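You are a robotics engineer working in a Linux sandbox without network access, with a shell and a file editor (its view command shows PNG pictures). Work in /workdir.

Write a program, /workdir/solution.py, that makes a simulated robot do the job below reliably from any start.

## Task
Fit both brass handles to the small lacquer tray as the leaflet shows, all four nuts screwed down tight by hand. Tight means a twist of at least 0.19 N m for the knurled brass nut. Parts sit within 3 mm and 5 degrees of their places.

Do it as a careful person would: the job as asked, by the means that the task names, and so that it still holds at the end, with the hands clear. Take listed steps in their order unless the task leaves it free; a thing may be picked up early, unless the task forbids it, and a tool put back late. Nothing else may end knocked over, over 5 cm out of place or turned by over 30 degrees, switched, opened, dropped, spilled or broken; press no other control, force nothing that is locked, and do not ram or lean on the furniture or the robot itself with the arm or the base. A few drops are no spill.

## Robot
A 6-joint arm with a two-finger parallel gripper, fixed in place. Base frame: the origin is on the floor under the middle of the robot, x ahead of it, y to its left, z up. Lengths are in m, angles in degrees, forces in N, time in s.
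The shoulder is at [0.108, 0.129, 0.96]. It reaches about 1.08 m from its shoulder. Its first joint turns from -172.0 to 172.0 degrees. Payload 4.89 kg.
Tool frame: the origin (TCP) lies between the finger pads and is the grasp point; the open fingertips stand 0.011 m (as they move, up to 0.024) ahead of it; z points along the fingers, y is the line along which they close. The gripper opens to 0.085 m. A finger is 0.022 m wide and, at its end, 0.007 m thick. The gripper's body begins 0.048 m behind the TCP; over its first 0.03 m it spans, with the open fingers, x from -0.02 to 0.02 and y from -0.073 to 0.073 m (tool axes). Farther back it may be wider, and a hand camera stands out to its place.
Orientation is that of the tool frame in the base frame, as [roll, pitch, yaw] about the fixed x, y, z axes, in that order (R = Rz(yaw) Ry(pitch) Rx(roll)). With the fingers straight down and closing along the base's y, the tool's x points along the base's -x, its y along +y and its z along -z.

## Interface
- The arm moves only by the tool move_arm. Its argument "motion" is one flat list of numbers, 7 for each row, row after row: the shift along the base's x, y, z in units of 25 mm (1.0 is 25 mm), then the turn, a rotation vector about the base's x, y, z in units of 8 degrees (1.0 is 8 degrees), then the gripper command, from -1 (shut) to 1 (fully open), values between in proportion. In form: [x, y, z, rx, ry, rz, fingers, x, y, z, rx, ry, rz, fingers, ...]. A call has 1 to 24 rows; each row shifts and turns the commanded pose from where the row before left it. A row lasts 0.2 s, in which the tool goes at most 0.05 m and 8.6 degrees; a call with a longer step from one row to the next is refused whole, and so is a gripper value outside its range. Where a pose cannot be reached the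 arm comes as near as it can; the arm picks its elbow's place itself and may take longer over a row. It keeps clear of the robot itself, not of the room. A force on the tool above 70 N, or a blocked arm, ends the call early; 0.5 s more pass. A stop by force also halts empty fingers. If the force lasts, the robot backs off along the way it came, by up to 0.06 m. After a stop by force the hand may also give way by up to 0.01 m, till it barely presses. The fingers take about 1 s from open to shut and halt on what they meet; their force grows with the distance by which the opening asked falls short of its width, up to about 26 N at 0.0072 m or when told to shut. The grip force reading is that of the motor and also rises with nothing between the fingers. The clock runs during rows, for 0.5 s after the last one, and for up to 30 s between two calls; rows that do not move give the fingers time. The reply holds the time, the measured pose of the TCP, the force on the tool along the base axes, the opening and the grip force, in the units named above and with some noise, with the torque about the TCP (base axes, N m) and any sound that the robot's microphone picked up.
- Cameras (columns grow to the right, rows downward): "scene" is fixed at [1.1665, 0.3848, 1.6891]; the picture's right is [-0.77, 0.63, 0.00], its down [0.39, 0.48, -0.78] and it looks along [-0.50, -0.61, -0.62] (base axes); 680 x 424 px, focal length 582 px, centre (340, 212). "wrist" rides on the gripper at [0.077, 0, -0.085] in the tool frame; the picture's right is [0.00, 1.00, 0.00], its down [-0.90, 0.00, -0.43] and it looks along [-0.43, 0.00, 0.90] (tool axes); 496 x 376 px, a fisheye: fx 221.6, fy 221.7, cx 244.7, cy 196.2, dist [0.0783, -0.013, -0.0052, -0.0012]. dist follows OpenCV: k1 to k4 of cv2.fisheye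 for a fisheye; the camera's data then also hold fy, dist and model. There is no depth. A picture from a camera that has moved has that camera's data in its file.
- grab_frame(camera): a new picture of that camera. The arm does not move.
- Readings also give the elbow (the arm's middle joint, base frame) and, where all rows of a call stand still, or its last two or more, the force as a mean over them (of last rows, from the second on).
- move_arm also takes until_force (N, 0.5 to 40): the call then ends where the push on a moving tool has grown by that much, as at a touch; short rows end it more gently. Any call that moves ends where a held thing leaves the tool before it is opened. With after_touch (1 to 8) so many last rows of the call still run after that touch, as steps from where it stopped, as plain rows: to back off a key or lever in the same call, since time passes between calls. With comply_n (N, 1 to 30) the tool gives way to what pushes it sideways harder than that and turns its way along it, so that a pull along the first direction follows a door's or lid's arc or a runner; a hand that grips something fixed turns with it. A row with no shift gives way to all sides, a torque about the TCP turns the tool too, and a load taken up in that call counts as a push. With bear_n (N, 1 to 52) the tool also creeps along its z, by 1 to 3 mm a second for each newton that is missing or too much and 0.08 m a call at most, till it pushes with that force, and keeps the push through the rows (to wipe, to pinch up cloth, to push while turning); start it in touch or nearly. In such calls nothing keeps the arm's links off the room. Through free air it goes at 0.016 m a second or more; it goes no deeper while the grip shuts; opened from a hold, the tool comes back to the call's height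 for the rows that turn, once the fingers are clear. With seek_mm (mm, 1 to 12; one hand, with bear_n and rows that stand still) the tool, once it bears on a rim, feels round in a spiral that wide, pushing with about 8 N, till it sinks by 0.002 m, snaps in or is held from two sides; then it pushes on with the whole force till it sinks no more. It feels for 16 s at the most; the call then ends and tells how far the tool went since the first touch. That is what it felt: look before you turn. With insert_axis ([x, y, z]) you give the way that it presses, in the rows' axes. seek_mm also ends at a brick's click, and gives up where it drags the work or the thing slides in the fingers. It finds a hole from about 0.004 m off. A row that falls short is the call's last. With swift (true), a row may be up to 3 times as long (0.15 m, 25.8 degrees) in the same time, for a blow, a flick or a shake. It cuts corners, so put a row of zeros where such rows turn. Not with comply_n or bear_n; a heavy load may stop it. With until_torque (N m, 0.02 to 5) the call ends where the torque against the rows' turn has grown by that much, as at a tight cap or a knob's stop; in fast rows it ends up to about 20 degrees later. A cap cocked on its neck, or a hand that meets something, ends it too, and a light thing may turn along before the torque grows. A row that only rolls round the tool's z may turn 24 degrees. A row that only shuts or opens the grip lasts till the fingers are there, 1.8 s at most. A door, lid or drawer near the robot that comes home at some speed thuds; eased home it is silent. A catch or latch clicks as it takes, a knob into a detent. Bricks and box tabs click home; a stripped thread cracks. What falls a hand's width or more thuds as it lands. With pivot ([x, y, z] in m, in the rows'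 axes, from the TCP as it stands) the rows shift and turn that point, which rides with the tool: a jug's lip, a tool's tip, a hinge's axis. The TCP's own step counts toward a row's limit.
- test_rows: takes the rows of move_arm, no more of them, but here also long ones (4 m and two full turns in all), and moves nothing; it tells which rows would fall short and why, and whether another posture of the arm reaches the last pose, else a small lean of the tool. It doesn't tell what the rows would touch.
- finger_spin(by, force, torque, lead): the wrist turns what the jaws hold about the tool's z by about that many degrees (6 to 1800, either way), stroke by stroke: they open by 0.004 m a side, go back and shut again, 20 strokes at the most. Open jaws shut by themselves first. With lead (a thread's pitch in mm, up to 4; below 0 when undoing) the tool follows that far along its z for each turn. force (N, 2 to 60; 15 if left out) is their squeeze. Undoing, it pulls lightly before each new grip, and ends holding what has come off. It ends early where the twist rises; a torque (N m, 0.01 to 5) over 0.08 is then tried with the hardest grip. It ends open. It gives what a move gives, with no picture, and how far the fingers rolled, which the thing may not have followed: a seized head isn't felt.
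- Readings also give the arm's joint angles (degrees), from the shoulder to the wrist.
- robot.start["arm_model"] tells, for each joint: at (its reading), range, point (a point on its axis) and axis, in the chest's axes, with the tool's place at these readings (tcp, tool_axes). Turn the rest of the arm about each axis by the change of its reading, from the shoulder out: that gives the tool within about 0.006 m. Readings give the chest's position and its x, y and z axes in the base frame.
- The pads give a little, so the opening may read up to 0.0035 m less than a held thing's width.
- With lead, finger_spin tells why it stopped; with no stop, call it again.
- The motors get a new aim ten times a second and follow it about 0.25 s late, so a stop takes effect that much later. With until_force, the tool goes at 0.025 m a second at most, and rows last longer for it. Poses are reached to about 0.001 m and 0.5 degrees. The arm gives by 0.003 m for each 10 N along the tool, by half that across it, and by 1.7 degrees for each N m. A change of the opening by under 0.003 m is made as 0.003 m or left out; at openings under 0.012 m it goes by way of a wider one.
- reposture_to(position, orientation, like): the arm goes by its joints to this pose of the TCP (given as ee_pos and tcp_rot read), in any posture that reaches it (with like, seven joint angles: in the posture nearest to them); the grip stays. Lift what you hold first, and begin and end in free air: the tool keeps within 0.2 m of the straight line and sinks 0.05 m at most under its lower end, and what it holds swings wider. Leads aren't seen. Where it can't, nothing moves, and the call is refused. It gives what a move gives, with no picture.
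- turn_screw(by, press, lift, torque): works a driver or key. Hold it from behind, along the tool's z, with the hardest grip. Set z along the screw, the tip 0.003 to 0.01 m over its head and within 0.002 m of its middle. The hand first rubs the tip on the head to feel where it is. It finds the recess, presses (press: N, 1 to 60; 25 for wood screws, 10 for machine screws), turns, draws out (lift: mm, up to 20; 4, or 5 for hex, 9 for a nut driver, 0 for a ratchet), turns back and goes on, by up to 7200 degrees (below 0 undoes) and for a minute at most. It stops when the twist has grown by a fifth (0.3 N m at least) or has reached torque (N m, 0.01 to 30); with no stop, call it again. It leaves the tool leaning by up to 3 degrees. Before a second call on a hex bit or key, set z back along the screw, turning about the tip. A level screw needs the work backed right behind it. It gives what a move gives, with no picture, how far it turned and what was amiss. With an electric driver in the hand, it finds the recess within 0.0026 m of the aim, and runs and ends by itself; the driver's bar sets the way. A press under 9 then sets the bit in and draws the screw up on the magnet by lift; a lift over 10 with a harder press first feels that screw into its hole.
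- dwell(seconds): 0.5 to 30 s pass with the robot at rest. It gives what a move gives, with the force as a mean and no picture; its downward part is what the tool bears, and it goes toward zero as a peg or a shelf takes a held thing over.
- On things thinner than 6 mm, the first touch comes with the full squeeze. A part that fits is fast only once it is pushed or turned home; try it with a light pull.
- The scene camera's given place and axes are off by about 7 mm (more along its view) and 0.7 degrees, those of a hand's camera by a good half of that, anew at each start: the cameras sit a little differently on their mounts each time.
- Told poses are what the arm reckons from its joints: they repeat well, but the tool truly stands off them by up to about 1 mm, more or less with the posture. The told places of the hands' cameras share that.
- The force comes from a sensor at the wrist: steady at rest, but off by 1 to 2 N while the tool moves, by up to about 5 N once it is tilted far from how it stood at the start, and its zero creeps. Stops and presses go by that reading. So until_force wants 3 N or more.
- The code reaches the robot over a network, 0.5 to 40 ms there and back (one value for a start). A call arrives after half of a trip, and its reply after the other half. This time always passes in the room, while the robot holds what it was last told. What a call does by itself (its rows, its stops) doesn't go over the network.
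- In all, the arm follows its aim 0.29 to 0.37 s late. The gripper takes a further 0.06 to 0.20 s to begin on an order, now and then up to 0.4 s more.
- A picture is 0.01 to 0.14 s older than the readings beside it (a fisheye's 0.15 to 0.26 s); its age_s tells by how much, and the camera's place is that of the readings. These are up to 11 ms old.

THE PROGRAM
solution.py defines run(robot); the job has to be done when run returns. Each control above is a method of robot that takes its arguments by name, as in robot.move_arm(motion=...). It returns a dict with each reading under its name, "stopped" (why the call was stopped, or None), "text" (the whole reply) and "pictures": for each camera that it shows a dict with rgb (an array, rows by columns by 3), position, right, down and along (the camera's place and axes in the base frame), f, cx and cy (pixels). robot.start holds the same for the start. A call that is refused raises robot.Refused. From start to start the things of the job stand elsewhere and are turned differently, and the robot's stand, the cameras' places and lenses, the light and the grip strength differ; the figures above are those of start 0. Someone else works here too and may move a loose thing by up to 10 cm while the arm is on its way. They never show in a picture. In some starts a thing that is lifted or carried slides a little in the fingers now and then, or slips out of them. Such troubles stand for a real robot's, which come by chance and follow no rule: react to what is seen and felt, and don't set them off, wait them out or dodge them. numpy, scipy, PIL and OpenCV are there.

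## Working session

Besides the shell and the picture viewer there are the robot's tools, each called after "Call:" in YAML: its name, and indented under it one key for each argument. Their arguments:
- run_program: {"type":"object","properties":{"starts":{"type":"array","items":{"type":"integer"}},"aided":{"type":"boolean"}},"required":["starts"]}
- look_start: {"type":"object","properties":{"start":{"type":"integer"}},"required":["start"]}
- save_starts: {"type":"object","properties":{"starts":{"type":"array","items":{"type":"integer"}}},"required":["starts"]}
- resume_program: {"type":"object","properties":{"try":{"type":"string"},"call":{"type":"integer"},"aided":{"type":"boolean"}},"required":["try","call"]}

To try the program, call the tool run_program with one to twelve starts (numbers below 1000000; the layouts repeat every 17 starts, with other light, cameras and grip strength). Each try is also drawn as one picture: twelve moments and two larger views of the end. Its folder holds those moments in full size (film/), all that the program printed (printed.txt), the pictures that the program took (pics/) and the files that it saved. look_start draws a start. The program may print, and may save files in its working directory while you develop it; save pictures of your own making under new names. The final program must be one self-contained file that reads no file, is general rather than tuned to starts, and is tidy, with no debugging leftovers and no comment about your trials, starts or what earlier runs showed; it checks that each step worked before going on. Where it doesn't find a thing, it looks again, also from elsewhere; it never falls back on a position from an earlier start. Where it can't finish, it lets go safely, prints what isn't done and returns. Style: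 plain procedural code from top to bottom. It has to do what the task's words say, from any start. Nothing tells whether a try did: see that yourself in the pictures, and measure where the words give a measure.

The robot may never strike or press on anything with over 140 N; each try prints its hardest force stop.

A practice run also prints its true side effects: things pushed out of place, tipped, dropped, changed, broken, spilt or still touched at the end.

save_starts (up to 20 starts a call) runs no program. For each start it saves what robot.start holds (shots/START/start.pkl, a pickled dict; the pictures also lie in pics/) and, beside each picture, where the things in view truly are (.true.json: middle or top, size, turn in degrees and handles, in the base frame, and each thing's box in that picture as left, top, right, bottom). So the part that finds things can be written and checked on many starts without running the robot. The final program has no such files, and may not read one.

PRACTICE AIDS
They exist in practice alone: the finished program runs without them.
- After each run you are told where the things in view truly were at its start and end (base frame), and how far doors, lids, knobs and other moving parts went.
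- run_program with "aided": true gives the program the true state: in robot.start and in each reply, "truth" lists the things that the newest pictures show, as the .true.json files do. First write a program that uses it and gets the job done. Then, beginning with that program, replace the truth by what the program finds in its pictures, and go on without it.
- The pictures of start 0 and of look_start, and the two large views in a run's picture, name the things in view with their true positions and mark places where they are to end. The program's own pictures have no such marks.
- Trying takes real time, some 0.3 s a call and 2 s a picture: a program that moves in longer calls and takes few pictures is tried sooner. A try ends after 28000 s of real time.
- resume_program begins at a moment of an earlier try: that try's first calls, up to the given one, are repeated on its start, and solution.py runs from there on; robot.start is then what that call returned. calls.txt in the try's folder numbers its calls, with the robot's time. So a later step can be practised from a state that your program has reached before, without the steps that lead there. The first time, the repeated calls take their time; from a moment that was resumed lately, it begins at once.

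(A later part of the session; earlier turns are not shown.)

Call:
run_program:
  starts: [68,69,70,72,74,75,77,79,80,81,82,83]

```text
start 68: the program ran to its end; ended at 1925 s after 1058 calls; force stops 0; side effects: none; picture: runs/030_start68/film.png
truly, at the start (base frame, m): small lacquer tray middle [0.326, -0.442, 0.809], turned -175.0 degrees; brass post middle [0.737, -0.47, 0.788], turned 90.0 degrees; brass post middle [0.737, -0.279, 0.768], turned 5.0 degrees; brass post middle [0.716, -0.389, 0.788], turned 35.0 degrees; brass post middle [0.701, -0.477, 0.788], turned 56.0 degrees; brass handle bar middle [0.655, -0.432, 0.783], turned 180.0 degrees; brass handle bar middle [0.601, -0.432, 0.783], turned 180.0 degrees; knurled brass nut middle [0.801, -0.303, 0.775], turned 25.0 degrees; knurled brass nut middle [0.768, -0.403, 0.78], turned 0.0 degrees; knurled brass nut middle [0.806, -0.471, 0.775], turned -157.0 degrees; knurled brass nut middle [0.768, -0.519, 0.78], turned 0.0 degrees
truly, at the end (base frame, m): small lacquer tray middle [0.325, -0.441, 0.809], turned -175.0 degrees; brass post middle [0.171, -0.558, 0.82], turned 55.0 degrees; brass post middle [0.154, -0.353, 0.82], turned -18.0 degrees; brass post middle [0.478, -0.324, 0.82], turned -17.0 degrees; brass post middle [0.496, -0.529, 0.82], turned 1.0 degrees; brass handle bar middle [0.486, -0.426, 0.845], turned -175.0 degrees; brass handle bar middle [0.163, -0.456, 0.845], turned -175.0 degrees; knurled brass nut middle [0.153, -0.353, 0.862], turned -109.0 degrees; knurled brass nut middle [0.478, -0.324, 0.862], turned -63.0 degrees; knurled brass nut middle [0.171, -0.558, 0.862], turned 121.0 degrees; knurled brass nut middle [0.496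, -0.529, 0.862], turned -60.0 degrees; teaspoon middle [-0.04, -0.64, 0.767], turned 80.0 degrees; right table drawer middle [0.0, -0.46, 0.65], slid to 0.0 (shut 0.0, open 0.33)
truly, parts that move: remote power key slides from 0 (shut) to 2 (open) mm: -0 at the start, -0 to -0 on the way, -0 at the end; remote louder key slides from 0 (shut) to 2 (open) mm: -0 at the start, -0 to -0 on the way, -0 at the end; remote quieter key slides from 0 (shut) to 2 (open) mm: -0 at the start, -0 to -0 on the way, -0 at the end; remote channel key slides from 0 (shut) to 2 (open) mm: -0 at the start, -0 to -0 on the way, -0 at the end; left table drawer slides from 0 (shut) to 330 (open) mm: 0 at the start, 0 to 0 on the way, 0 at the end; remote mute key slides from 0 (shut) to 2 (open) mm: -0 at the start, -0 to -0 on the way, -0 at the end; right table drawer slides from 0 (shut) to 330 (open) mm: 0 at the start, 0 to 0 on the way, 0 at the end
A nut holds 0.43 N m.
A nut holds 0.43 N m.
A nut holds 0.42 N m.
A nut holds 0.44 N m.
Both handles are fitted and all four nuts are tight.

start 69: the program ran to its end; ended at 1766 s after 921 calls; force stops 0; side effects: none; picture: runs/030_start69/film.png
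truly, at the start (base frame, m): small lacquer tray middle [0.37, 0.224, 0.809], turned -92.0 degrees; brass post middle [0.45, 0.563, 0.788], turned 75.0 degrees; brass post middle [0.253, 0.543, 0.78], turned 41.0 degrees; brass post middle [0.411, 0.563, 0.788], turned 90.0 degrees; brass post middle [0.512, 0.592, 0.78], turned -168.0 degrees; brass handle bar middle [0.382, 0.505, 0.783], turned -90.0 degrees; brass handle bar middle [0.382, 0.451, 0.783], turned -90.0 degrees; knurled brass nut middle [0.252, 0.652, 0.772], turned -3.0 degrees; knurled brass nut middle [0.353, 0.618, 0.78], turned 90.0 degrees; knurled brass nut middle [0.399, 0.657, 0.775], turned 160.0 degrees; knurled brass nut middle [0.472, 0.636, 0.78], turned -54.0 degrees; handle parts board middle [0.382, 0.535, 0.77], turned -90.0 degrees
truly, at the end (base frame, m): small lacquer tray middle [0.368, 0.224, 0.809], turned -92.0 degrees; brass post middle [0.476, 0.384, 0.82], turned 20.0 degrees; brass post middle [0.26, 0.064, 0.82], turned -22.0 degrees; brass post middle [0.466, 0.058, 0.82], turned 45.0 degrees; brass post middle [0.27, 0.39, 0.82], turned 96.0 degrees; brass handle bar middle [0.362, 0.062, 0.845], turned -92.0 degrees; brass handle bar middle [0.373, 0.386, 0.845], turned -92.0 degrees; knurled brass nut middle [0.476, 0.384, 0.862], turned -143.0 degrees; knurled brass nut middle [0.465, 0.058, 0.862], turned 16.0 degrees; knurled brass nut middle [0.259, 0.065, 0.862], turned 43.0 degrees; knurled brass nut middle [0.27, 0.39, 0.862], turned -116.0 degrees; tray leaflet middle [0.636, 0.129, 0.893], turned -85.0 degrees
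truly, parts that move: left table drawer slides from 0 (shut) to 330 (open) mm: 0 at the start, 0 to 0 on the way, 0 at the end; remote power key slides from 0 (shut) to 2 (open) mm: -0 at the start, -0 to -0 on the way, -0 at the end; remote louder key slides from 0 (shut) to 2 (open) mm: -0 at the start, -0 to -0 on the way, -0 at the end; remote quieter key slides from 0 (shut) to 2 (open) mm: -0 at the start, -0 to -0 on the way, -0 at the end; remote channel key slides from 0 (shut) to 2 (open) mm: -0 at the start, -0 to -0 on the way, -0 at the end; remote mute key slides from 0 (shut) to 2 (open) mm: -0 at the start, -0 to -0 on the way, -0 at the end; right table drawer slides from 0 (shut) to 330 (open) mm: 0 at the start, 0 to 0 on the way, 0 at the end
A nut holds 0.63 N m.
A nut holds 0.59 N m.
A nut holds 0.62 N m.
A nut holds 0.65 N m.
Both handles are fitted and all four nuts are tight.

start 70: the program ran to its end; ended at 2528 s after 1347 calls; force stops 0; side effects: none; picture: runs/030_start70/film.png
truly, at the start (base frame, m): small lacquer tray middle [0.195, -0.495, 0.809], turned 8.0 degrees; brass post middle [0.555, -0.353, 0.78], turned 74.0 degrees; brass post middle [0.58, -0.458, 0.788], turned -135.0 degrees; brass post middle [0.544, -0.447, 0.788], turned -171.0 degrees; brass post middle [0.56, -0.596, 0.788], turned 79.0 degrees; brass handle bar middle [0.505, -0.482, 0.783], turned -180.0 degrees; brass handle bar middle [0.451, -0.482, 0.783], turned -180.0 degrees; knurled brass nut middle [0.653, -0.355, 0.772], turned -90.0 degrees; knurled brass nut middle [0.618, -0.453, 0.78], turned 0.0 degrees; knurled brass nut middle [0.618, -0.511, 0.78], turned 0.0 degrees; knurled brass nut middle [0.627,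 -0.64, 0.773], turned -177.0 degrees; handle parts board middle [0.535, -0.482, 0.77], turned -180.0 degrees
truly, at the end (base frame, m): small lacquer tray middle [0.195, -0.493, 0.809], turned 7.0 degrees; brass post middle [0.021, -0.411, 0.82], turned 30.0 degrees; brass post middle [0.37, -0.573, 0.82], turned 164.0 degrees; brass post middle [0.046, -0.616, 0.82], turned 119.0 degrees; brass post middle [0.344, -0.369, 0.82], turned 30.0 degrees; brass handle bar middle [0.034, -0.513, 0.845], turned -173.0 degrees; brass handle bar middle [0.356, -0.472, 0.845], turned -173.0 degrees; knurled brass nut middle [0.344, -0.369, 0.862], turned -114.0 degrees; knurled brass nut middle [0.047, -0.616, 0.862], turned -56.0 degrees; knurled brass nut middle [0.02, -0.411, 0.862], turned 163.0 degrees; knurled brass nut middle [0.37, -0.574, 0.862], turned -165.0 degrees; teaspoon middle [-0.19, -0.69, 0.767], turned 80.0 degrees; right table drawer middle [-0.15, -0.51, 0.65], slid to 0.0 (shut 0.0, open 0.33)
truly, parts that move: remote power key slides from 0 (shut) to 2 (open) mm: -0 at the start, -0 to -0 on the way, -0 at the end; remote louder key slides from 0 (shut) to 2 (open) mm: -0 at the start, -0 to -0 on the way, -0 at the end; remote channel key slides from 0 (shut) to 2 (open) mm: -0 at the start, -0 to -0 on the way, -0 at the end; left table drawer slides from 0 (shut) to 330 (open) mm: 0 at the start, 0 to 0 on the way, 0 at the end; remote quieter key slides from 0 (shut) to 2 (open) mm: -0 at the start, -0 to -0 on the way, -0 at the end; remote mute key slides from 0 (shut) to 2 (open) mm: -0 at the start, -0 to -0 on the way, -0 at the end; right table drawer slides from 0 (shut) to 330 (open) mm: 0 at the start, 0 to 0 on the way, 0 at the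 end; spray trigger turns from 0 (shut) to 20 (open) degrees: -0 at the start, -0 to -0 on the way, -0 at the end
Setback: the nut slipped out of the fingers
A nut holds 0.29 N m.
A nut holds 0.38 N m.
A nut holds 0.35 N m.
Setback: the nut slipped out of the fingers
A nut holds 0.42 N m.
Both handles are fitted and all four nuts are tight.

start 72: the program ran to its end; ended at 2749 s after 1634 calls; force stops 0; side effects: none; picture: runs/030_start72/film.png
truly, at the start (base frame, m): small lacquer tray middle [0.256, -0.456, 0.809], turned 178.0 degrees; brass post middle [0.64, -0.353, 0.788], turned 164.0 degrees; brass post middle [0.607, -0.464, 0.788], turned 103.0 degrees; brass post middle [0.466, -0.499, 0.78], turned -71.0 degrees; brass post middle [0.621, -0.428, 0.788], turned -23.0 degrees; brass handle bar middle [0.567, -0.425, 0.783], turned -178.0 degrees; brass handle bar middle [0.513, -0.426, 0.783], turned -178.0 degrees; knurled brass nut middle [0.743, -0.334, 0.772], turned 117.0 degrees; knurled brass nut middle [0.679, -0.393, 0.78], turned 2.0 degrees; knurled brass nut middle [0.701, -0.441, 0.78], turned -56.0 degrees; knurled brass nut middle [0.698, -0.495, 0.78], turned 77.0 degrees; tray leaflet middle [0.232, -0.711, 0.893], turned -179.0 degrees; teaspoon middle [-0.14, -0.64, 0.767], turned 80.0 degrees; mug middle [-0.26, -0.65, 0.807], turned 150.0 degrees
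truly, at the end (base frame, m): small lacquer tray middle [0.256, -0.455, 0.809], turned 178.0 degrees; brass post middle [0.09, -0.553, 0.82], turned 112.0 degrees; brass post middle [0.416, -0.562, 0.82], turned 21.0 degrees; brass post middle [0.096, -0.347, 0.82], turned -24.0 degrees; brass post middle [0.422, -0.356, 0.82], turned -56.0 degrees; brass handle bar middle [0.418, -0.459, 0.845], turned 179.0 degrees; brass handle bar middle [0.093, -0.45, 0.845], turned 178.0 degrees; knurled brass nut middle [0.421, -0.356, 0.862], turned -71.0 degrees; knurled brass nut middle [0.09, -0.553, 0.862], turned -93.0 degrees; knurled brass nut middle [0.095, -0.347, 0.862], turned -125.0 degrees; knurled brass nut middle [0.416, -0.562, 0.862], turned 23.0 degrees; tray leaflet middle [0.232, -0.711, 0.893], turned -179.0 degrees
truly, parts that move: left table drawer slides from 0 (shut) to 330 (open) mm: 0 at the start, 0 to 0 on the way, 0 at the end; remote power key slides from 0 (shut) to 2 (open) mm: -0 at the start, -0 to -0 on the way, -0 at the end; remote louder key slides from 0 (shut) to 2 (open) mm: -0 at the start, -0 to -0 on the way, -0 at the end; remote quieter key slides from 0 (shut) to 2 (open) mm: -0 at the start, -0 to -0 on the way, -0 at the end; remote channel key slides from 0 (shut) to 2 (open) mm: -0 at the start, -0 to -0 on the way, -0 at the end; remote mute key slides from 0 (shut) to 2 (open) mm: -0 at the start, -0 to -0 on the way, -0 at the end; right table drawer slides from 0 (shut) to 330 (open) mm: 0 at the start, 0 to 0 on the way, 0 at the end; table lamp switch slides from 0 (shut) to 2 (open) mm: -0 at the start, -0 to -0 on the way, -0 at the end
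Setback: the post slipped out of the fingers
Setback: something is in the way of the fingers at the post
Setback: something is in the way of the fingers at the post
Setback: something is in the way of the fingers at the post
Setback: the post slipped out of the fingers
A nut holds 0.48 N m.
A nut holds 0.37 N m.
Setback: the nut slipped out of the fingers
A nut holds 0.47 N m.
A nut holds 0.35 N m.
Both handles are fitted and all four nuts are tight.

start 74: the program ran to its end; ended at 1760 s after 931 calls; force stops 0; side effects: none; picture: runs/030_start74/film.png
truly, at the start (base frame, m): small lacquer tray middle [0.189, -0.598, 0.809], turned -1.0 degrees; brass post middle [0.559, -0.531, 0.788], turned 17.0 degrees; brass post middle [0.554, -0.576, 0.788], turned -59.0 degrees; brass post middle [0.563, -0.494, 0.788], turned 46.0 degrees; brass post middle [0.583, -0.662, 0.788], turned -14.0 degrees; brass handle bar middle [0.512, -0.578, 0.783], turned 176.0 degrees; brass handle bar middle [0.458, -0.574, 0.783], turned 176.0 degrees; knurled brass nut middle [0.631, -0.499, 0.78], turned -4.0 degrees; knurled brass nut middle [0.627, -0.557, 0.78], turned -4.0 degrees; knurled brass nut middle [0.648, -0.598, 0.78], turned 2.0 degrees; knurled brass nut middle [0.619, -0.672, 0.78], turned -4.0 degrees; handle parts board middle [0.542, -0.58, 0.77], turned 176.0 degrees
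truly, at the end (base frame, m): small lacquer tray middle [0.19, -0.598, 0.809], turned -2.0 degrees; brass post middle [0.025, -0.696, 0.82], turned -15.0 degrees; brass post middle [0.356, -0.5, 0.82], turned -114.0 degrees; brass post middle [0.031, -0.49, 0.82], turned 21.0 degrees; brass post middle [0.35, -0.705, 0.82], turned -69.0 degrees; brass handle bar middle [0.353, -0.602, 0.845], turned 178.0 degrees; brass handle bar middle [0.028, -0.592, 0.845], turned 178.0 degrees; knurled brass nut middle [0.35, -0.705, 0.862], turned -67.0 degrees; knurled brass nut middle [0.024, -0.696, 0.862], turned -53.0 degrees; knurled brass nut middle [0.03, -0.49, 0.862], turned -50.0 degrees; knurled brass nut middle [0.356, -0.499, 0.862], turned -55.0 degrees
truly, parts that move: remote power key slides from 0 (shut) to 2 (open) mm: -0 at the start, -0 to -0 on the way, -0 at the end; remote louder key slides from 0 (shut) to 2 (open) mm: -0 at the start, -0 to -0 on the way, -0 at the end; remote quieter key slides from 0 (shut) to 2 (open) mm: -0 at the start, -0 to -0 on the way, -0 at the end; remote channel key slides from 0 (shut) to 2 (open) mm: -0 at the start, -0 to -0 on the way, -0 at the end; left table drawer slides from 0 (shut) to 330 (open) mm: 0 at the start, 0 to 0 on the way, 0 at the end; remote mute key slides from 0 (shut) to 2 (open) mm: -0 at the start, -0 to -0 on the way, -0 at the end; right table drawer slides from 0 (shut) to 330 (open) mm: 0 at the start, 0 to 0 on the way, 0 at the end
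A nut holds 0.41 N m.
A nut holds 0.52 N m.
A nut holds 0.51 N m.
A nut holds 0.56 N m.
Both handles are fitted and all four nuts are tight.

start 75: the program ran to its end; ended at 2782 s after 1650 calls; force stops 0; side effects: none; picture: runs/030_start75/film.png
truly, at the start (base frame, m): small lacquer tray middle [0.196, -0.485, 0.809], turned 178.0 degrees; brass post middle [0.565, -0.329, 0.768], turned 4.0 degrees; brass post middle [0.555, -0.626, 0.768], turned -166.0 degrees; brass post middle [0.416, -0.45, 0.78], turned 147.0 degrees; brass post middle [0.54, -0.483, 0.788], turned 118.0 degrees; brass handle bar middle [0.505, -0.482, 0.783], turned 180.0 degrees; brass handle bar middle [0.451, -0.482, 0.783], turned 180.0 degrees; knurled brass nut middle [0.618, -0.395, 0.78], turned 0.0 degrees; knurled brass nut middle [0.641, -0.449, 0.78], turned 173.0 degrees; knurled brass nut middle [0.634, -0.524, 0.78], turned 25.0 degrees; knurled brass nut middle [0.618, -0.569, 0.78], turned 0.0 degrees; tray leaflet middle [0.181, -0.738, 0.893], turned -177.0 degrees; teaspoon middle [-0.19, -0.69, 0.767], turned 80.0 degrees
truly, at the end (base frame, m): small lacquer tray middle [0.196, -0.485, 0.809], turned 179.0 degrees; brass post middle [0.361, -0.385, 0.82], turned -159.0 degrees; brass post middle [0.036, -0.378, 0.82], turned 156.0 degrees; brass post middle [0.356, -0.592, 0.82], turned 66.0 degrees; brass post middle [0.032, -0.584, 0.82], turned 21.0 degrees; brass handle bar middle [0.034, -0.48, 0.845], turned 179.0 degrees; brass handle bar middle [0.359, -0.488, 0.845], turned 178.0 degrees; knurled brass nut middle [0.362, -0.386, 0.862], turned -57.0 degrees; knurled brass nut middle [0.357, -0.592, 0.862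], turned 123.0 degrees; knurled brass nut middle [0.036, -0.378, 0.862], turned 23.0 degrees; knurled brass nut middle [0.031, -0.584, 0.862], turned -42.0 degrees; tray leaflet middle [0.181, -0.738, 0.893], turned -177.0 degrees
truly, parts that move: right table drawer slides from 0 (shut) to 330 (open) mm: 0 at the start, 0 to 0 on the way, 0 at the end; left table drawer slides from 0 (shut) to 330 (open) mm: 0 at the start, 0 to 0 on the way, 0 at the end; remote power key slides from 0 (shut) to 2 (open) mm: -0 at the start, -0 to -0 on the way, -0 at the end; remote louder key slides from 0 (shut) to 2 (open) mm: -0 at the start, -0 to -0 on the way, -0 at the end; remote quieter key slides from 0 (shut) to 2 (open) mm: -0 at the start, -0 to -0 on the way, -0 at the end; remote channel key slides from 0 (shut) to 2 (open) mm: -0 at the start, -0 to -0 on the way, -0 at the end; remote mute key slides from 0 (shut) to 2 (open) mm: -0 at the start, -0 to -0 on the way, -0 at the end; spray trigger turns from 0 (shut) to 20 (open) degrees: -0 at the start, -0 to -0 on the way, -0 at the end
Setback: something is in the way of the fingers at the post
Setback: the post slipped out of the fingers
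A nut holds 0.25 N m.
A nut holds 0.23 N m.
Setback: the nut did not find its stud
A nut holds 0.33 N m.
Setback: the nut slipped out of the fingers
A nut holds 0.29 N m.
Both handles are fitted and all four nuts are tight.

start 77: the program ran to its end; ended at 2329 s after 1313 calls; force stops 0; side effects: none; picture: runs/030_start77/film.png
truly, at the start (base frame, m): small lacquer tray middle [0.35, -0.467, 0.809], turned -178.0 degrees; brass post middle [0.82, -0.509, 0.768], turned -90.0 degrees; brass post middle [0.769, -0.305, 0.78], turned -65.0 degrees; brass post middle [0.714, -0.303, 0.78], turned 91.0 degrees; brass post middle [0.69, -0.545, 0.788], turned 155.0 degrees; brass handle bar middle [0.655, -0.432, 0.783], turned 180.0 degrees; brass handle bar middle [0.601, -0.432, 0.783], turned 180.0 degrees; knurled brass nut middle [0.768, -0.345, 0.78], turned 0.0 degrees; knurled brass nut middle [0.712, -0.383, 0.78], turned -168.0 degrees; knurled brass nut middle [0.772, -0.442, 0.78], turned -90.0 degrees; knurled brass nut middle [0.821, -0.562, 0.772], turned 131.0 degrees; handle parts board middle [0.685, -0.432, 0.77], turned 180.0 degrees
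truly, at the end (base frame, m): small lacquer tray middle [0.35, -0.467, 0.809], turned -178.0 degrees; brass post middle [0.19, -0.575, 0.82], turned -111.0 degrees; brass post middle [0.185, -0.369, 0.82], turned -66.0 degrees; brass post middle [0.515, -0.566, 0.82], turned 34.0 degrees; brass post middle [0.51, -0.36, 0.82], turned 81.0 degrees; brass handle bar middle [0.188, -0.471, 0.845], turned -179.0 degrees; brass handle bar middle [0.513, -0.462, 0.845], turned -179.0 degrees; knurled brass nut middle [0.51, -0.36, 0.862], turned 109.0 degrees; knurled brass nut middle [0.516, -0.566, 0.862], turned 141.0 degrees; knurled brass nut middle [0.19, -0.574, 0.862], turned -162.0 degrees; knurled brass nut middle [0.185, -0.368, 0.862], turned -30.0 degrees; teaspoon middle [-0.04, -0.64, 0.767], turned 80.0 degrees
truly, parts that move: right table drawer slides from 0 (shut) to 330 (open) mm: 0 at the start, 0 to 0 on the way, 0 at the end; remote power key slides from 0 (shut) to 2 (open) mm: -0 at the start, -0 to -0 on the way, -0 at the end; remote louder key slides from 0 (shut) to 2 (open) mm: -0 at the start, -0 to -0 on the way, -0 at the end; remote quieter key slides from 0 (shut) to 2 (open) mm: -0 at the start, -0 to -0 on the way, -0 at the end; left table drawer slides from 0 (shut) to 330 (open) mm: 0 at the start, 0 to 0 on the way, 0 at the end; remote channel key slides from 0 (shut) to 2 (open) mm: -0 at the start, -0 to -0 on the way, -0 at the end; remote mute key slides from 0 (shut) to 2 (open) mm: -0 at the start, -0 to -0 on the way, -0 at the end; spray trigger turns from 0 (shut) to 20 (open) degrees: -0 at the start, -0 to -0 on the way, -0 at the end
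Setback: the post slipped out of the fingers
Setback: the nut slipped out of the fingers
A nut holds 0.61 N m.
A nut holds 0.54 N m.
A nut holds 0.58 N m.
A nut holds 0.42 N m.
Both handles are fitted and all four nuts are tight.

start 79: the program ran to its end; ended at 1769 s after 922 calls; force stops 0; side effects: none; picture: runs/030_start79/film.png
truly, at the start (base frame, m): small lacquer tray middle [0.278, -0.489, 0.809], turned 179.0 degrees; brass post middle [0.664, -0.506, 0.788], turned 169.0 degrees; brass post middle [0.68, -0.451, 0.788], turned 5.0 degrees; brass post middle [0.702, -0.624, 0.768], turned 5.0 degrees; brass post middle [0.69, -0.566, 0.788], turned 5.0 degrees; brass handle bar middle [0.624, -0.484, 0.783], turned -175.0 degrees; brass handle bar middle [0.571, -0.489, 0.783], turned -175.0 degrees; knurled brass nut middle [0.744, -0.366, 0.78], turned 65.0 degrees; knurled brass nut middle [0.694, -0.403, 0.78], turned 49.0 degrees; knurled brass nut middle [0.739, -0.504, 0.78], turned 5.0 degrees; knurled brass nut middle [0.744, -0.561, 0.78], turned 5.0 degrees
truly, at the end (base frame, m): small lacquer tray middle [0.278, -0.488, 0.809], turned 179.0 degrees; brass post middle [0.117, -0.383, 0.82], turned 92.0 degrees; brass post middle [0.112, -0.588, 0.82], turned -44.0 degrees; brass post middle [0.442, -0.388, 0.82], turned -114.0 degrees; brass post middle [0.438, -0.594, 0.82], turned -39.0 degrees; brass handle bar middle [0.441, -0.49, 0.845], turned 178.0 degrees; brass handle bar middle [0.115, -0.485, 0.845], turned 179.0 degrees; knurled brass nut middle [0.439, -0.594, 0.862], turned -4.0 degrees; knurled brass nut middle [0.442, -0.388, 0.862], turned -10.0 degrees; knurled brass nut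 middle [0.113, -0.588, 0.862], turned -50.0 degrees; knurled brass nut middle [0.116, -0.382, 0.862], turned -62.0 degrees; tray leaflet middle [0.281, -0.733, 0.893], turned 178.0 degrees
truly, parts that move: right table drawer slides from 0 (shut) to 330 (open) mm: 0 at the start, 0 to 0 on the way, 0 at the end; remote power key slides from 0 (shut) to 2 (open) mm: -0 at the start, -0 to -0 on the way, -0 at the end; remote louder key slides from 0 (shut) to 2 (open) mm: -0 at the start, -0 to -0 on the way, -0 at the end; remote quieter key slides from 0 (shut) to 2 (open) mm: -0 at the start, -0 to -0 on the way, -0 at the end; remote channel key slides from 0 (shut) to 2 (open) mm: -0 at the start, -0 to -0 on the way, -0 at the end; left table drawer slides from 0 (shut) to 330 (open) mm: 0 at the start, 0 to 0 on the way, 0 at the end; remote mute key slides from 0 (shut) to 2 (open) mm: -0 at the start, -0 to -0 on the way, -0 at the end
A nut holds 0.37 N m.
A nut holds 0.57 N m.
A nut holds 0.57 N m.
A nut holds 0.44 N m.
Both handles are fitted and all four nuts are tight.

start 80: the program ran to its end; ended at 2136 s after 1233 calls; force stops 0; side effects: none; picture: runs/030_start80/film.png
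truly, at the start (base frame, m): small lacquer tray middle [0.109, -0.513, 0.809], turned -178.0 degrees; brass post middle [0.528, -0.374, 0.788], turned 40.0 degrees; brass post middle [0.367, -0.503, 0.78], turned 54.0 degrees; brass post middle [0.368, -0.462, 0.78], turned 171.0 degrees; brass post middle [0.492, -0.584, 0.788], turned 18.0 degrees; brass handle bar middle [0.455, -0.482, 0.783], turned 180.0 degrees; brass handle bar middle [0.401, -0.482, 0.783], turned 180.0 degrees; knurled brass nut middle [0.576, -0.351, 0.775], turned 140.0 degrees; knurled brass nut middle [0.607, -0.462, 0.775], turned -86.0 degrees; knurled brass nut middle [0.568, -0.511, 0.78], turned 0.0 degrees; knurled brass nut middle [0.559, -0.595, 0.78], turned -170.0 degrees; handle parts board middle [0.485, -0.482, 0.77], turned 180.0 degrees; tray leaflet middle [0.174, -0.766, 0.893], turned -179.0 degrees; television remote middle [0.48, -0.719, 0.772], turned 90.0 degrees
truly, at the end (base frame, m): small lacquer tray middle [0.11, -0.511, 0.809], turned -178.0 degrees; brass post middle [0.277, -0.61, 0.82], turned -9.0 degrees; brass post middle [-0.055, -0.412, 0.82], turned -21.0 degrees; brass post middle [-0.049, -0.619, 0.82], turned 99.0 degrees; brass post middle [0.27, -0.404, 0.82], turned -53.0 degrees; brass handle bar middle [0.273, -0.507, 0.845], turned -179.0 degrees; brass handle bar middle [-0.052, -0.515, 0.845], turned -178.0 degrees; knurled brass nut middle [0.276, -0.609, 0.862], turned 125.0 degrees; knurled brass nut middle [-0.056, -0.413, 0.862], turned 19.0 degrees; knurled brass nut middle [-0.05, -0.619, 0.862], turned -48.0 degrees; knurled brass nut middle [0.27, -0.404, 0.862], turned 141.0 degrees; teaspoon middle [-0.24, -0.69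, 0.767], turned 80.0 degrees; right table drawer middle [-0.2, -0.51, 0.65], slid to 0.0 (shut 0.0, open 0.33)
truly, parts that move: right table drawer slides from 0 (shut) to 330 (open) mm: 0 at the start, 0 to 0 on the way, 0 at the end; remote louder key slides from 0 (shut) to 2 (open) mm: -0 at the start, -0 to -0 on the way, -0 at the end; remote power key slides from 0 (shut) to 2 (open) mm: -0 at the start, -0 to -0 on the way, -0 at the end; remote quieter key slides from 0 (shut) to 2 (open) mm: -0 at the start, -0 to -0 on the way, -0 at the end; left table drawer slides from 0 (shut) to 330 (open) mm: 0 at the start, 0 to 0 on the way, 0 at the end; remote channel key slides from 0 (shut) to 2 (open) mm: -0 at the start, -0 to -0 on the way, -0 at the end; remote mute key slides from 0 (shut) to 2 (open) mm: -0 at the start, -0 to -0 on the way, -0 at the end; spray trigger turns from 0 (shut) to 20 (open) degrees: -0 at the start, -0 to -0 on the way, -0 at the end
A nut holds 0.43 N m.
A nut holds 0.30 N m.
A nut holds 0.38 N m.
Setback: the fingers did not close on the nut
A nut holds 0.39 N m.
Both handles are fitted and all four nuts are tight.

start 81: the program ran to its end; ended at 2394 s after 1275 calls; force stops 0; side effects: none; picture: runs/030_start81/film.png
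truly, at the start (base frame, m): small lacquer tray middle [0.161, -0.477, 0.809], turned -176.0 degrees; brass post middle [0.535, -0.401, 0.788], turned 100.0 degrees; brass post middle [0.525, -0.36, 0.788], turned -73.0 degrees; brass post middle [0.551, -0.517, 0.788], turned -6.0 degrees; brass post middle [0.528, -0.483, 0.788], turned -32.0 degrees; brass handle bar middle [0.49, -0.471, 0.783], turned -178.0 degrees; brass handle bar middle [0.436, -0.472, 0.783], turned -178.0 degrees; knurled brass nut middle [0.6, -0.381, 0.78], turned 2.0 degrees; knurled brass nut middle [0.671, -0.439, 0.772], turned 15.0 degrees; knurled brass nut middle [0.673, -0.499, 0.772], turned -41.0 degrees; knurled brass nut middle [0.614, -0.569, 0.78], turned 96.0 degrees
truly, at the end (base frame, m): small lacquer tray middle [0.16, -0.475, 0.809], turned -177.0 degrees; brass post middle [0.318, -0.364, 0.82], turned 71.0 degrees; brass post middle [0.327, -0.569, 0.82], turned -155.0 degrees; brass post middle [0.002, -0.586, 0.82], turned -41.0 degrees; brass post middle [-0.009, -0.38, 0.82], turned -95.0 degrees; brass handle bar middle [0.323, -0.467, 0.845], turned -177.0 degrees; brass handle bar middle [-0.003, -0.483, 0.845], turned -177.0 degrees; knurled brass nut middle [0.317, -0.364, 0.862], turned -15.0 degrees; knurled brass nut middle [-0.008, -0.381, 0.862], turned 21.0 degrees; knurled brass nut middle [0.002, -0.586, 0.862], turned 46.0 degrees; knurled brass nut middle [0.328, -0.569, 0.862], turned 48.0 degrees; teaspoon middle [-0.19, -0.69, 0.767], turned 80.0 degrees; right table drawer middle [-0.15, -0.51, 0.65], slid to 0.0 (shut 0.0, open 0.33)
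truly, parts that move: right table drawer slides from 0 (shut) to 330 (open) mm: 0 at the start, 0 to 0 on the way, 0 at the end; remote power key slides from 0 (shut) to 2 (open) mm: -0 at the start, -0 to -0 on the way, -0 at the end; remote louder key slides from 0 (shut) to 2 (open) mm: -0 at the start, -0 to -0 on the way, -0 at the end; remote quieter key slides from 0 (shut) to 2 (open) mm: -0 at the start, -0 to -0 on the way, -0 at the end; remote channel key slides from 0 (shut) to 2 (open) mm: -0 at the start, -0 to -0 on the way, -0 at the end; left table drawer slides from 0 (shut) to 330 (open) mm: 0 at the start, 0 to 0 on the way, 0 at the end; remote mute key slides from 0 (shut) to 2 (open) mm: -0 at the start, -0 to -0 on the way, -0 at the end
Setback: the fingers did not close on the nut
A nut holds 0.36 N m.
A nut holds 0.41 N m.
A nut holds 0.30 N m.
A nut holds 0.36 N m.
Both handles are fitted and all four nuts are tight.

start 82: the program ran to its end; ended at 2114 s after 1117 calls; force stops 0; side effects: none; picture: runs/030_start82/film.png
truly, at the start (base frame, m): small lacquer tray middle [0.167, -0.436, 0.809], turned -175.0 degrees; brass post middle [0.582, -0.368, 0.788], turned 175.0 degrees; brass post middle [0.569, -0.415, 0.788], turned -155.0 degrees; brass post middle [0.671, -0.342, 0.768], turned 91.0 degrees; brass post middle [0.563, -0.519, 0.788], turned 0.0 degrees; brass handle bar middle [0.505, -0.432, 0.783], turned 180.0 degrees; brass handle bar middle [0.451, -0.432, 0.783], turned 180.0 degrees; knurled brass nut middle [0.574, -0.303, 0.776], turned 0.0 degrees; knurled brass nut middle [0.618, -0.403, 0.78], turned 0.0 degrees; knurled brass nut middle [0.582, -0.481, 0.78], turned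 -111.0 degrees; knurled brass nut middle [0.667, -0.514, 0.773], turned -110.0 degrees; handle parts board middle [0.535, -0.432, 0.77], turned -180.0 degrees
truly, at the end (base frame, m): small lacquer tray middle [0.167, -0.435, 0.809], turned -175.0 degrees; brass post middle [0.338, -0.523, 0.82], turned 135.0 degrees; brass post middle [0.32, -0.318, 0.82], turned 163.0 degrees; brass post middle [-0.004, -0.348, 0.82], turned 118.0 degrees; brass post middle [0.014, -0.553, 0.82], turned 3.0 degrees; brass handle bar middle [0.329, -0.421, 0.845], turned -175.0 degrees; brass handle bar middle [0.006, -0.449, 0.845], turned -175.0 degrees; knurled brass nut middle [0.321, -0.318, 0.862], turned -101.0 degrees; knurled brass nut middle [0.339, -0.523, 0.862], turned -39.0 degrees; knurled brass nut middle [0.014, -0.552, 0.862], turned -145.0 degrees; knurled brass nut middle [-0.004, -0.347, 0.862], turned 90.0 degrees; tray leaflet middle [0.114, -0.704, 0.893], turned -178.0 degrees; teaspoon middle [-0.19, -0.64, 0.767], turned 80.0 degrees; right table drawer middle [-0.15, -0.46, 0.65], slid to 0.0 (shut 0.0, open 0.33)
truly, parts that move: right table drawer slides from 0 (shut) to 330 (open) mm: 0 at the start, 0 to 0 on the way, 0 at the end; remote power key slides from 0 (shut) to 2 (open) mm: -0 at the start, -0 to -0 on the way, -0 at the end; remote louder key slides from 0 (shut) to 2 (open) mm: -0 at the start, -0 to -0 on the way, -0 at the end; remote quieter key slides from 0 (shut) to 2 (open) mm: -0 at the start, -0 to -0 on the way, -0 at the end; remote channel key slides from 0 (shut) to 2 (open) mm: -0 at the start, -0 to -0 on the way, -0 at the end; left table drawer slides from 0 (shut) to 330 (open) mm: 0 at the start, 0 to 0 on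 the way, 0 at the end; remote mute key slides from 0 (shut) to 2 (open) mm: -0 at the start, -0 to -0 on the way, -0 at the end
A nut holds 0.33 N m.
A nut holds 0.41 N m.
A nut holds 0.34 N m.
A nut holds 0.32 N m.
Both handles are fitted and all four nuts are tight.

start 83: the program ran to its end; ended at 1942 s after 1040 calls; force stops 0; side effects: none; picture: runs/030_start83/film.png
truly, at the start (base frame, m): small lacquer tray middle [0.373, -0.48, 0.809], turned 178.0 degrees; brass post middle [0.805, -0.589, 0.78], turned 134.0 degrees; brass post middle [0.709, -0.33, 0.768], turned 6.0 degrees; brass post middle [0.713, -0.511, 0.788], turned 0.0 degrees; brass post middle [0.703, -0.479, 0.788], turned -175.0 degrees; brass handle bar middle [0.655, -0.482, 0.783], turned -180.0 degrees; brass handle bar middle [0.601, -0.482, 0.783], turned -180.0 degrees; knurled brass nut middle [0.786, -0.369, 0.78], turned 133.0 degrees; knurled brass nut middle [0.768, -0.453, 0.78], turned 0.0 degrees; knurled brass nut middle [0.768, -0.511, 0.78], turned 0.0 degrees; knurled brass nut middle [0.744, -0.613, 0.775], turned -73.0 degrees
truly, at the end (base frame, m): small lacquer tray middle [0.373, -0.478, 0.809], turned 178.0 degrees; brass post middle [0.539, -0.381, 0.82], turned 5.0 degrees; brass post middle [0.532, -0.587, 0.82], turned -70.0 degrees; brass post middle [0.213, -0.369, 0.82], turned -70.0 degrees; brass post middle [0.206, -0.575, 0.82], turned 145.0 degrees; brass handle bar middle [0.211, -0.471, 0.845], turned 178.0 degrees; brass handle bar middle [0.535, -0.484, 0.845], turned 178.0 degrees; knurled brass nut middle [0.532, -0.587, 0.862], turned 67.0 degrees; knurled brass nut middle [0.206, -0.575, 0.862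], turned -62.0 degrees; knurled brass nut middle [0.214, -0.369, 0.862], turned -55.0 degrees; knurled brass nut middle [0.539, -0.381, 0.862], turned -177.0 degrees
truly, parts that move: remote power key slides from 0 (shut) to 2 (open) mm: -0 at the start, -0 to -0 on the way, -0 at the end; remote louder key slides from 0 (shut) to 2 (open) mm: -0 at the start, -0 to -0 on the way, -0 at the end; remote quieter key slides from 0 (shut) to 2 (open) mm: -0 at the start, -0 to -0 on the way, -0 at the end; remote channel key slides from 0 (shut) to 2 (open) mm: -0 at the start, -0 to -0 on the way, -0 at the end; left table drawer slides from 0 (shut) to 330 (open) mm: 0 at the start, 0 to 0 on the way, 0 at the end; remote mute key slides from 0 (shut) to 2 (open) mm: -0 at the start, -0 to -0 on the way, -0 at the end; right table drawer slides from 0 (shut) to 330 (open) mm: 0 at the start, 0 to 0 on the way, 0 at the end
Setback: the post slipped out of the fingers
A nut holds 0.42 N m.
A nut holds 0.50 N m.
A nut holds 0.37 N m.
A nut holds 0.36 N m.
Both handles are fitted and all four nuts are tight.
```

```bash
cd /workdir && cp main.py backup_030.py; for s in 72 75 80 81; do echo "== $s"; grep -B4 -E "SETBACK (some|the fingers)" runs/030_start$s/trace.txt | grep -vE " tap | rim |circle|turned|^--" | cut -c1-125; done; grep -B30 "did not find" runs/030_start75/trace.txt | grep -v turned | cut -c1-110 | tail -16;  grep -A12 "did not close" runs/030_start8[01]/trace.txt | grep found | cut -c1-120
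```

```text
== 72
509.4   chose 403.2936 0 crowding 0.0
517.6 look post [ 0.4592 -0.464   0.7684] [0.4  0.92 0.02] 0.2671 moved [-0.0004  0.0002 -0.0005]
517.6   chose 66.2307 0 crowding 4.7911
533.8   touched 0.0298 [0.7 0.1 1. ]
533.8 SETBACK something is in the way of the fingers at the post
589.7   chose 403.381 0 crowding 0.0
628.0 look post [ 0.4591 -0.4644  0.7689] [0.38 0.92 0.03] 0.2728 moved [-0.0004  0.0001 -0.0005]
628.0   chose 157.5445 15 crowding 0.5049
643.3   touched 0.027 [-0.1  0.8  0.6]
643.3 SETBACK something is in the way of the fingers at the post
700.8   chose 403.3716 0 crowding 0.0
738.8 look post [ 0.4592 -0.4643  0.7683] [0.39 0.92 0.01] 0.2813 moved [-0.0004  0.0001 -0.0025]
738.8   chose 66.9788 0 crowding 6.1128
757.1   touched 0.0361 [-0.1  0.   0.3]
757.1 SETBACK something is in the way of the fingers at the post
== 75
62.3   chose 673.4284 0 crowding 0.0
76.6 look post [ 0.5547 -0.6257  0.7685] [ 0.24 -0.97  0.02] 0.4572 moved [-0.      0.     -0.0003]
76.6   chose 193.8837 15 crowding 5.9428
97.0   touched 0.0112 [-0.1 -0.1  0.5]
97.0 SETBACK something is in the way of the fingers at the post
== 80
1576.1   chose 46.9341 0 crowding 0.0
1584.9 look nut [ 0.6067 -0.4618  0.7735] [ 0.27 -0.08  0.96] 0.7598 moved [ 0.0002 -0.0004 -0.0005]
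1584.9   chose 178.2696 0 crowding 0.3207
1614.9   grip [ 0.0004  0.0001 -0.0002] 0.0 23.6 [ 0.5 -0.4  0.6]
1616.2 SETBACK the fingers did not close on the nut
== 81
675.0   chose 48.6236 0 crowding 0.0
683.5 look nut [ 0.5994 -0.3813  0.7794] [0.   0.01 1.  ] 0.918 moved [-0.     -0.0002 -0.0001]
683.5   chose 128.368 0 crowding 0.2209
703.1   grip [-0.0007 -0.0001  0.    ] 0.0 25.0 [-0.1  0.6  0.7]
704.8 SETBACK the fingers did not close on the nut
1834.6   tap [0.0281 1.1997] True 0.8635 [-0.5  0.   1. ] -0.3
1843.8   tap [-1.053  -0.5755] True 0.8638 [-0.7  0.8  0.6] -0.5
1852.8   tap [1.053  0.5755] True 0.8635 [-0.3 -0.1  1.1] 0.1
1866.0   tap [ 0.9967 -1.8239] True 0.8615 [-0.8  0.2  0.6] -0.4
1875.4   tap [-0.9967  1.8239] True 0.8639 [-0.3  0.   0.2] -0.6
1886.3   tap [-2.0779  0.0487] True 0.8638 [-0.7  0.3  0.9] -0.7
1901.4   tap [ 2.0779 -0.0487] True 0.8633 [-0.2  0.3  0.9] -0.4
1916.8   tap [-1.0811 -1.7751] True 0.8653 [-0.5  0.3  1.2] 0.3
1925.8   tap [1.0811 1.7751] True 0.8655 [-0.7  0.   0.4] -0.3
1942.1   tap [-0.0563 -2.3993] True 0.8636 [ 0.2  1.3 -0.2] -0.4
1950.7   tap [ 2.0498 -1.2484] True 0.8649 [-0.7  0.7  1.1] -0.3
1966.5   tap [-2.0498  1.2484] True 0.8657 [-0.7  0.4  1.2] -0.3
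1976.6   tap [0.0563 2.3993] True 0.8656 [-0.7 -0.3  1.2] 0.2
1989.7   tap [-2.106  -1.1509] True 0.8654 [-0.1  0.2  0.7] 0.2
2002.9   tap [2.106  1.1509] True 0.8652 [0.  0.2 1.4] 0.0
2008.1 SETBACK the nut did not find its stud
runs/030_start80/trace.txt-1668.9 found nut [ 0.6337 -0.5411  0.7728] [-0.88  0.3  -0.37] 0.6771
runs/030_start80/trace.txt-1668.9 found post [ 0.8284 -0.7378  0.7783] [ 0.2  -0.78  0.59] 0.4485
runs/030_start81/trace.txt-766.3 found nut [ 0.5664 -0.4709  0.7783] [-0.03 -0.03  1.  ] 0.8964
runs/030_start81/trace.txt-766.3 found nut [ 0.614  -0.5699  0.7787] [ 0.01 -0.    1.  ] 0.841
runs/030_start81/trace.txt-766.3 found nut [ 0.6726 -0.4985  0.7724] [-0.03  0.04 -1.  ] 0.7267
runs/030_start81/trace.txt-766.3 found nut [ 0.6703 -0.4388  0.772 ] [ 0.01  0.03 -1.  ] 0.7123
```

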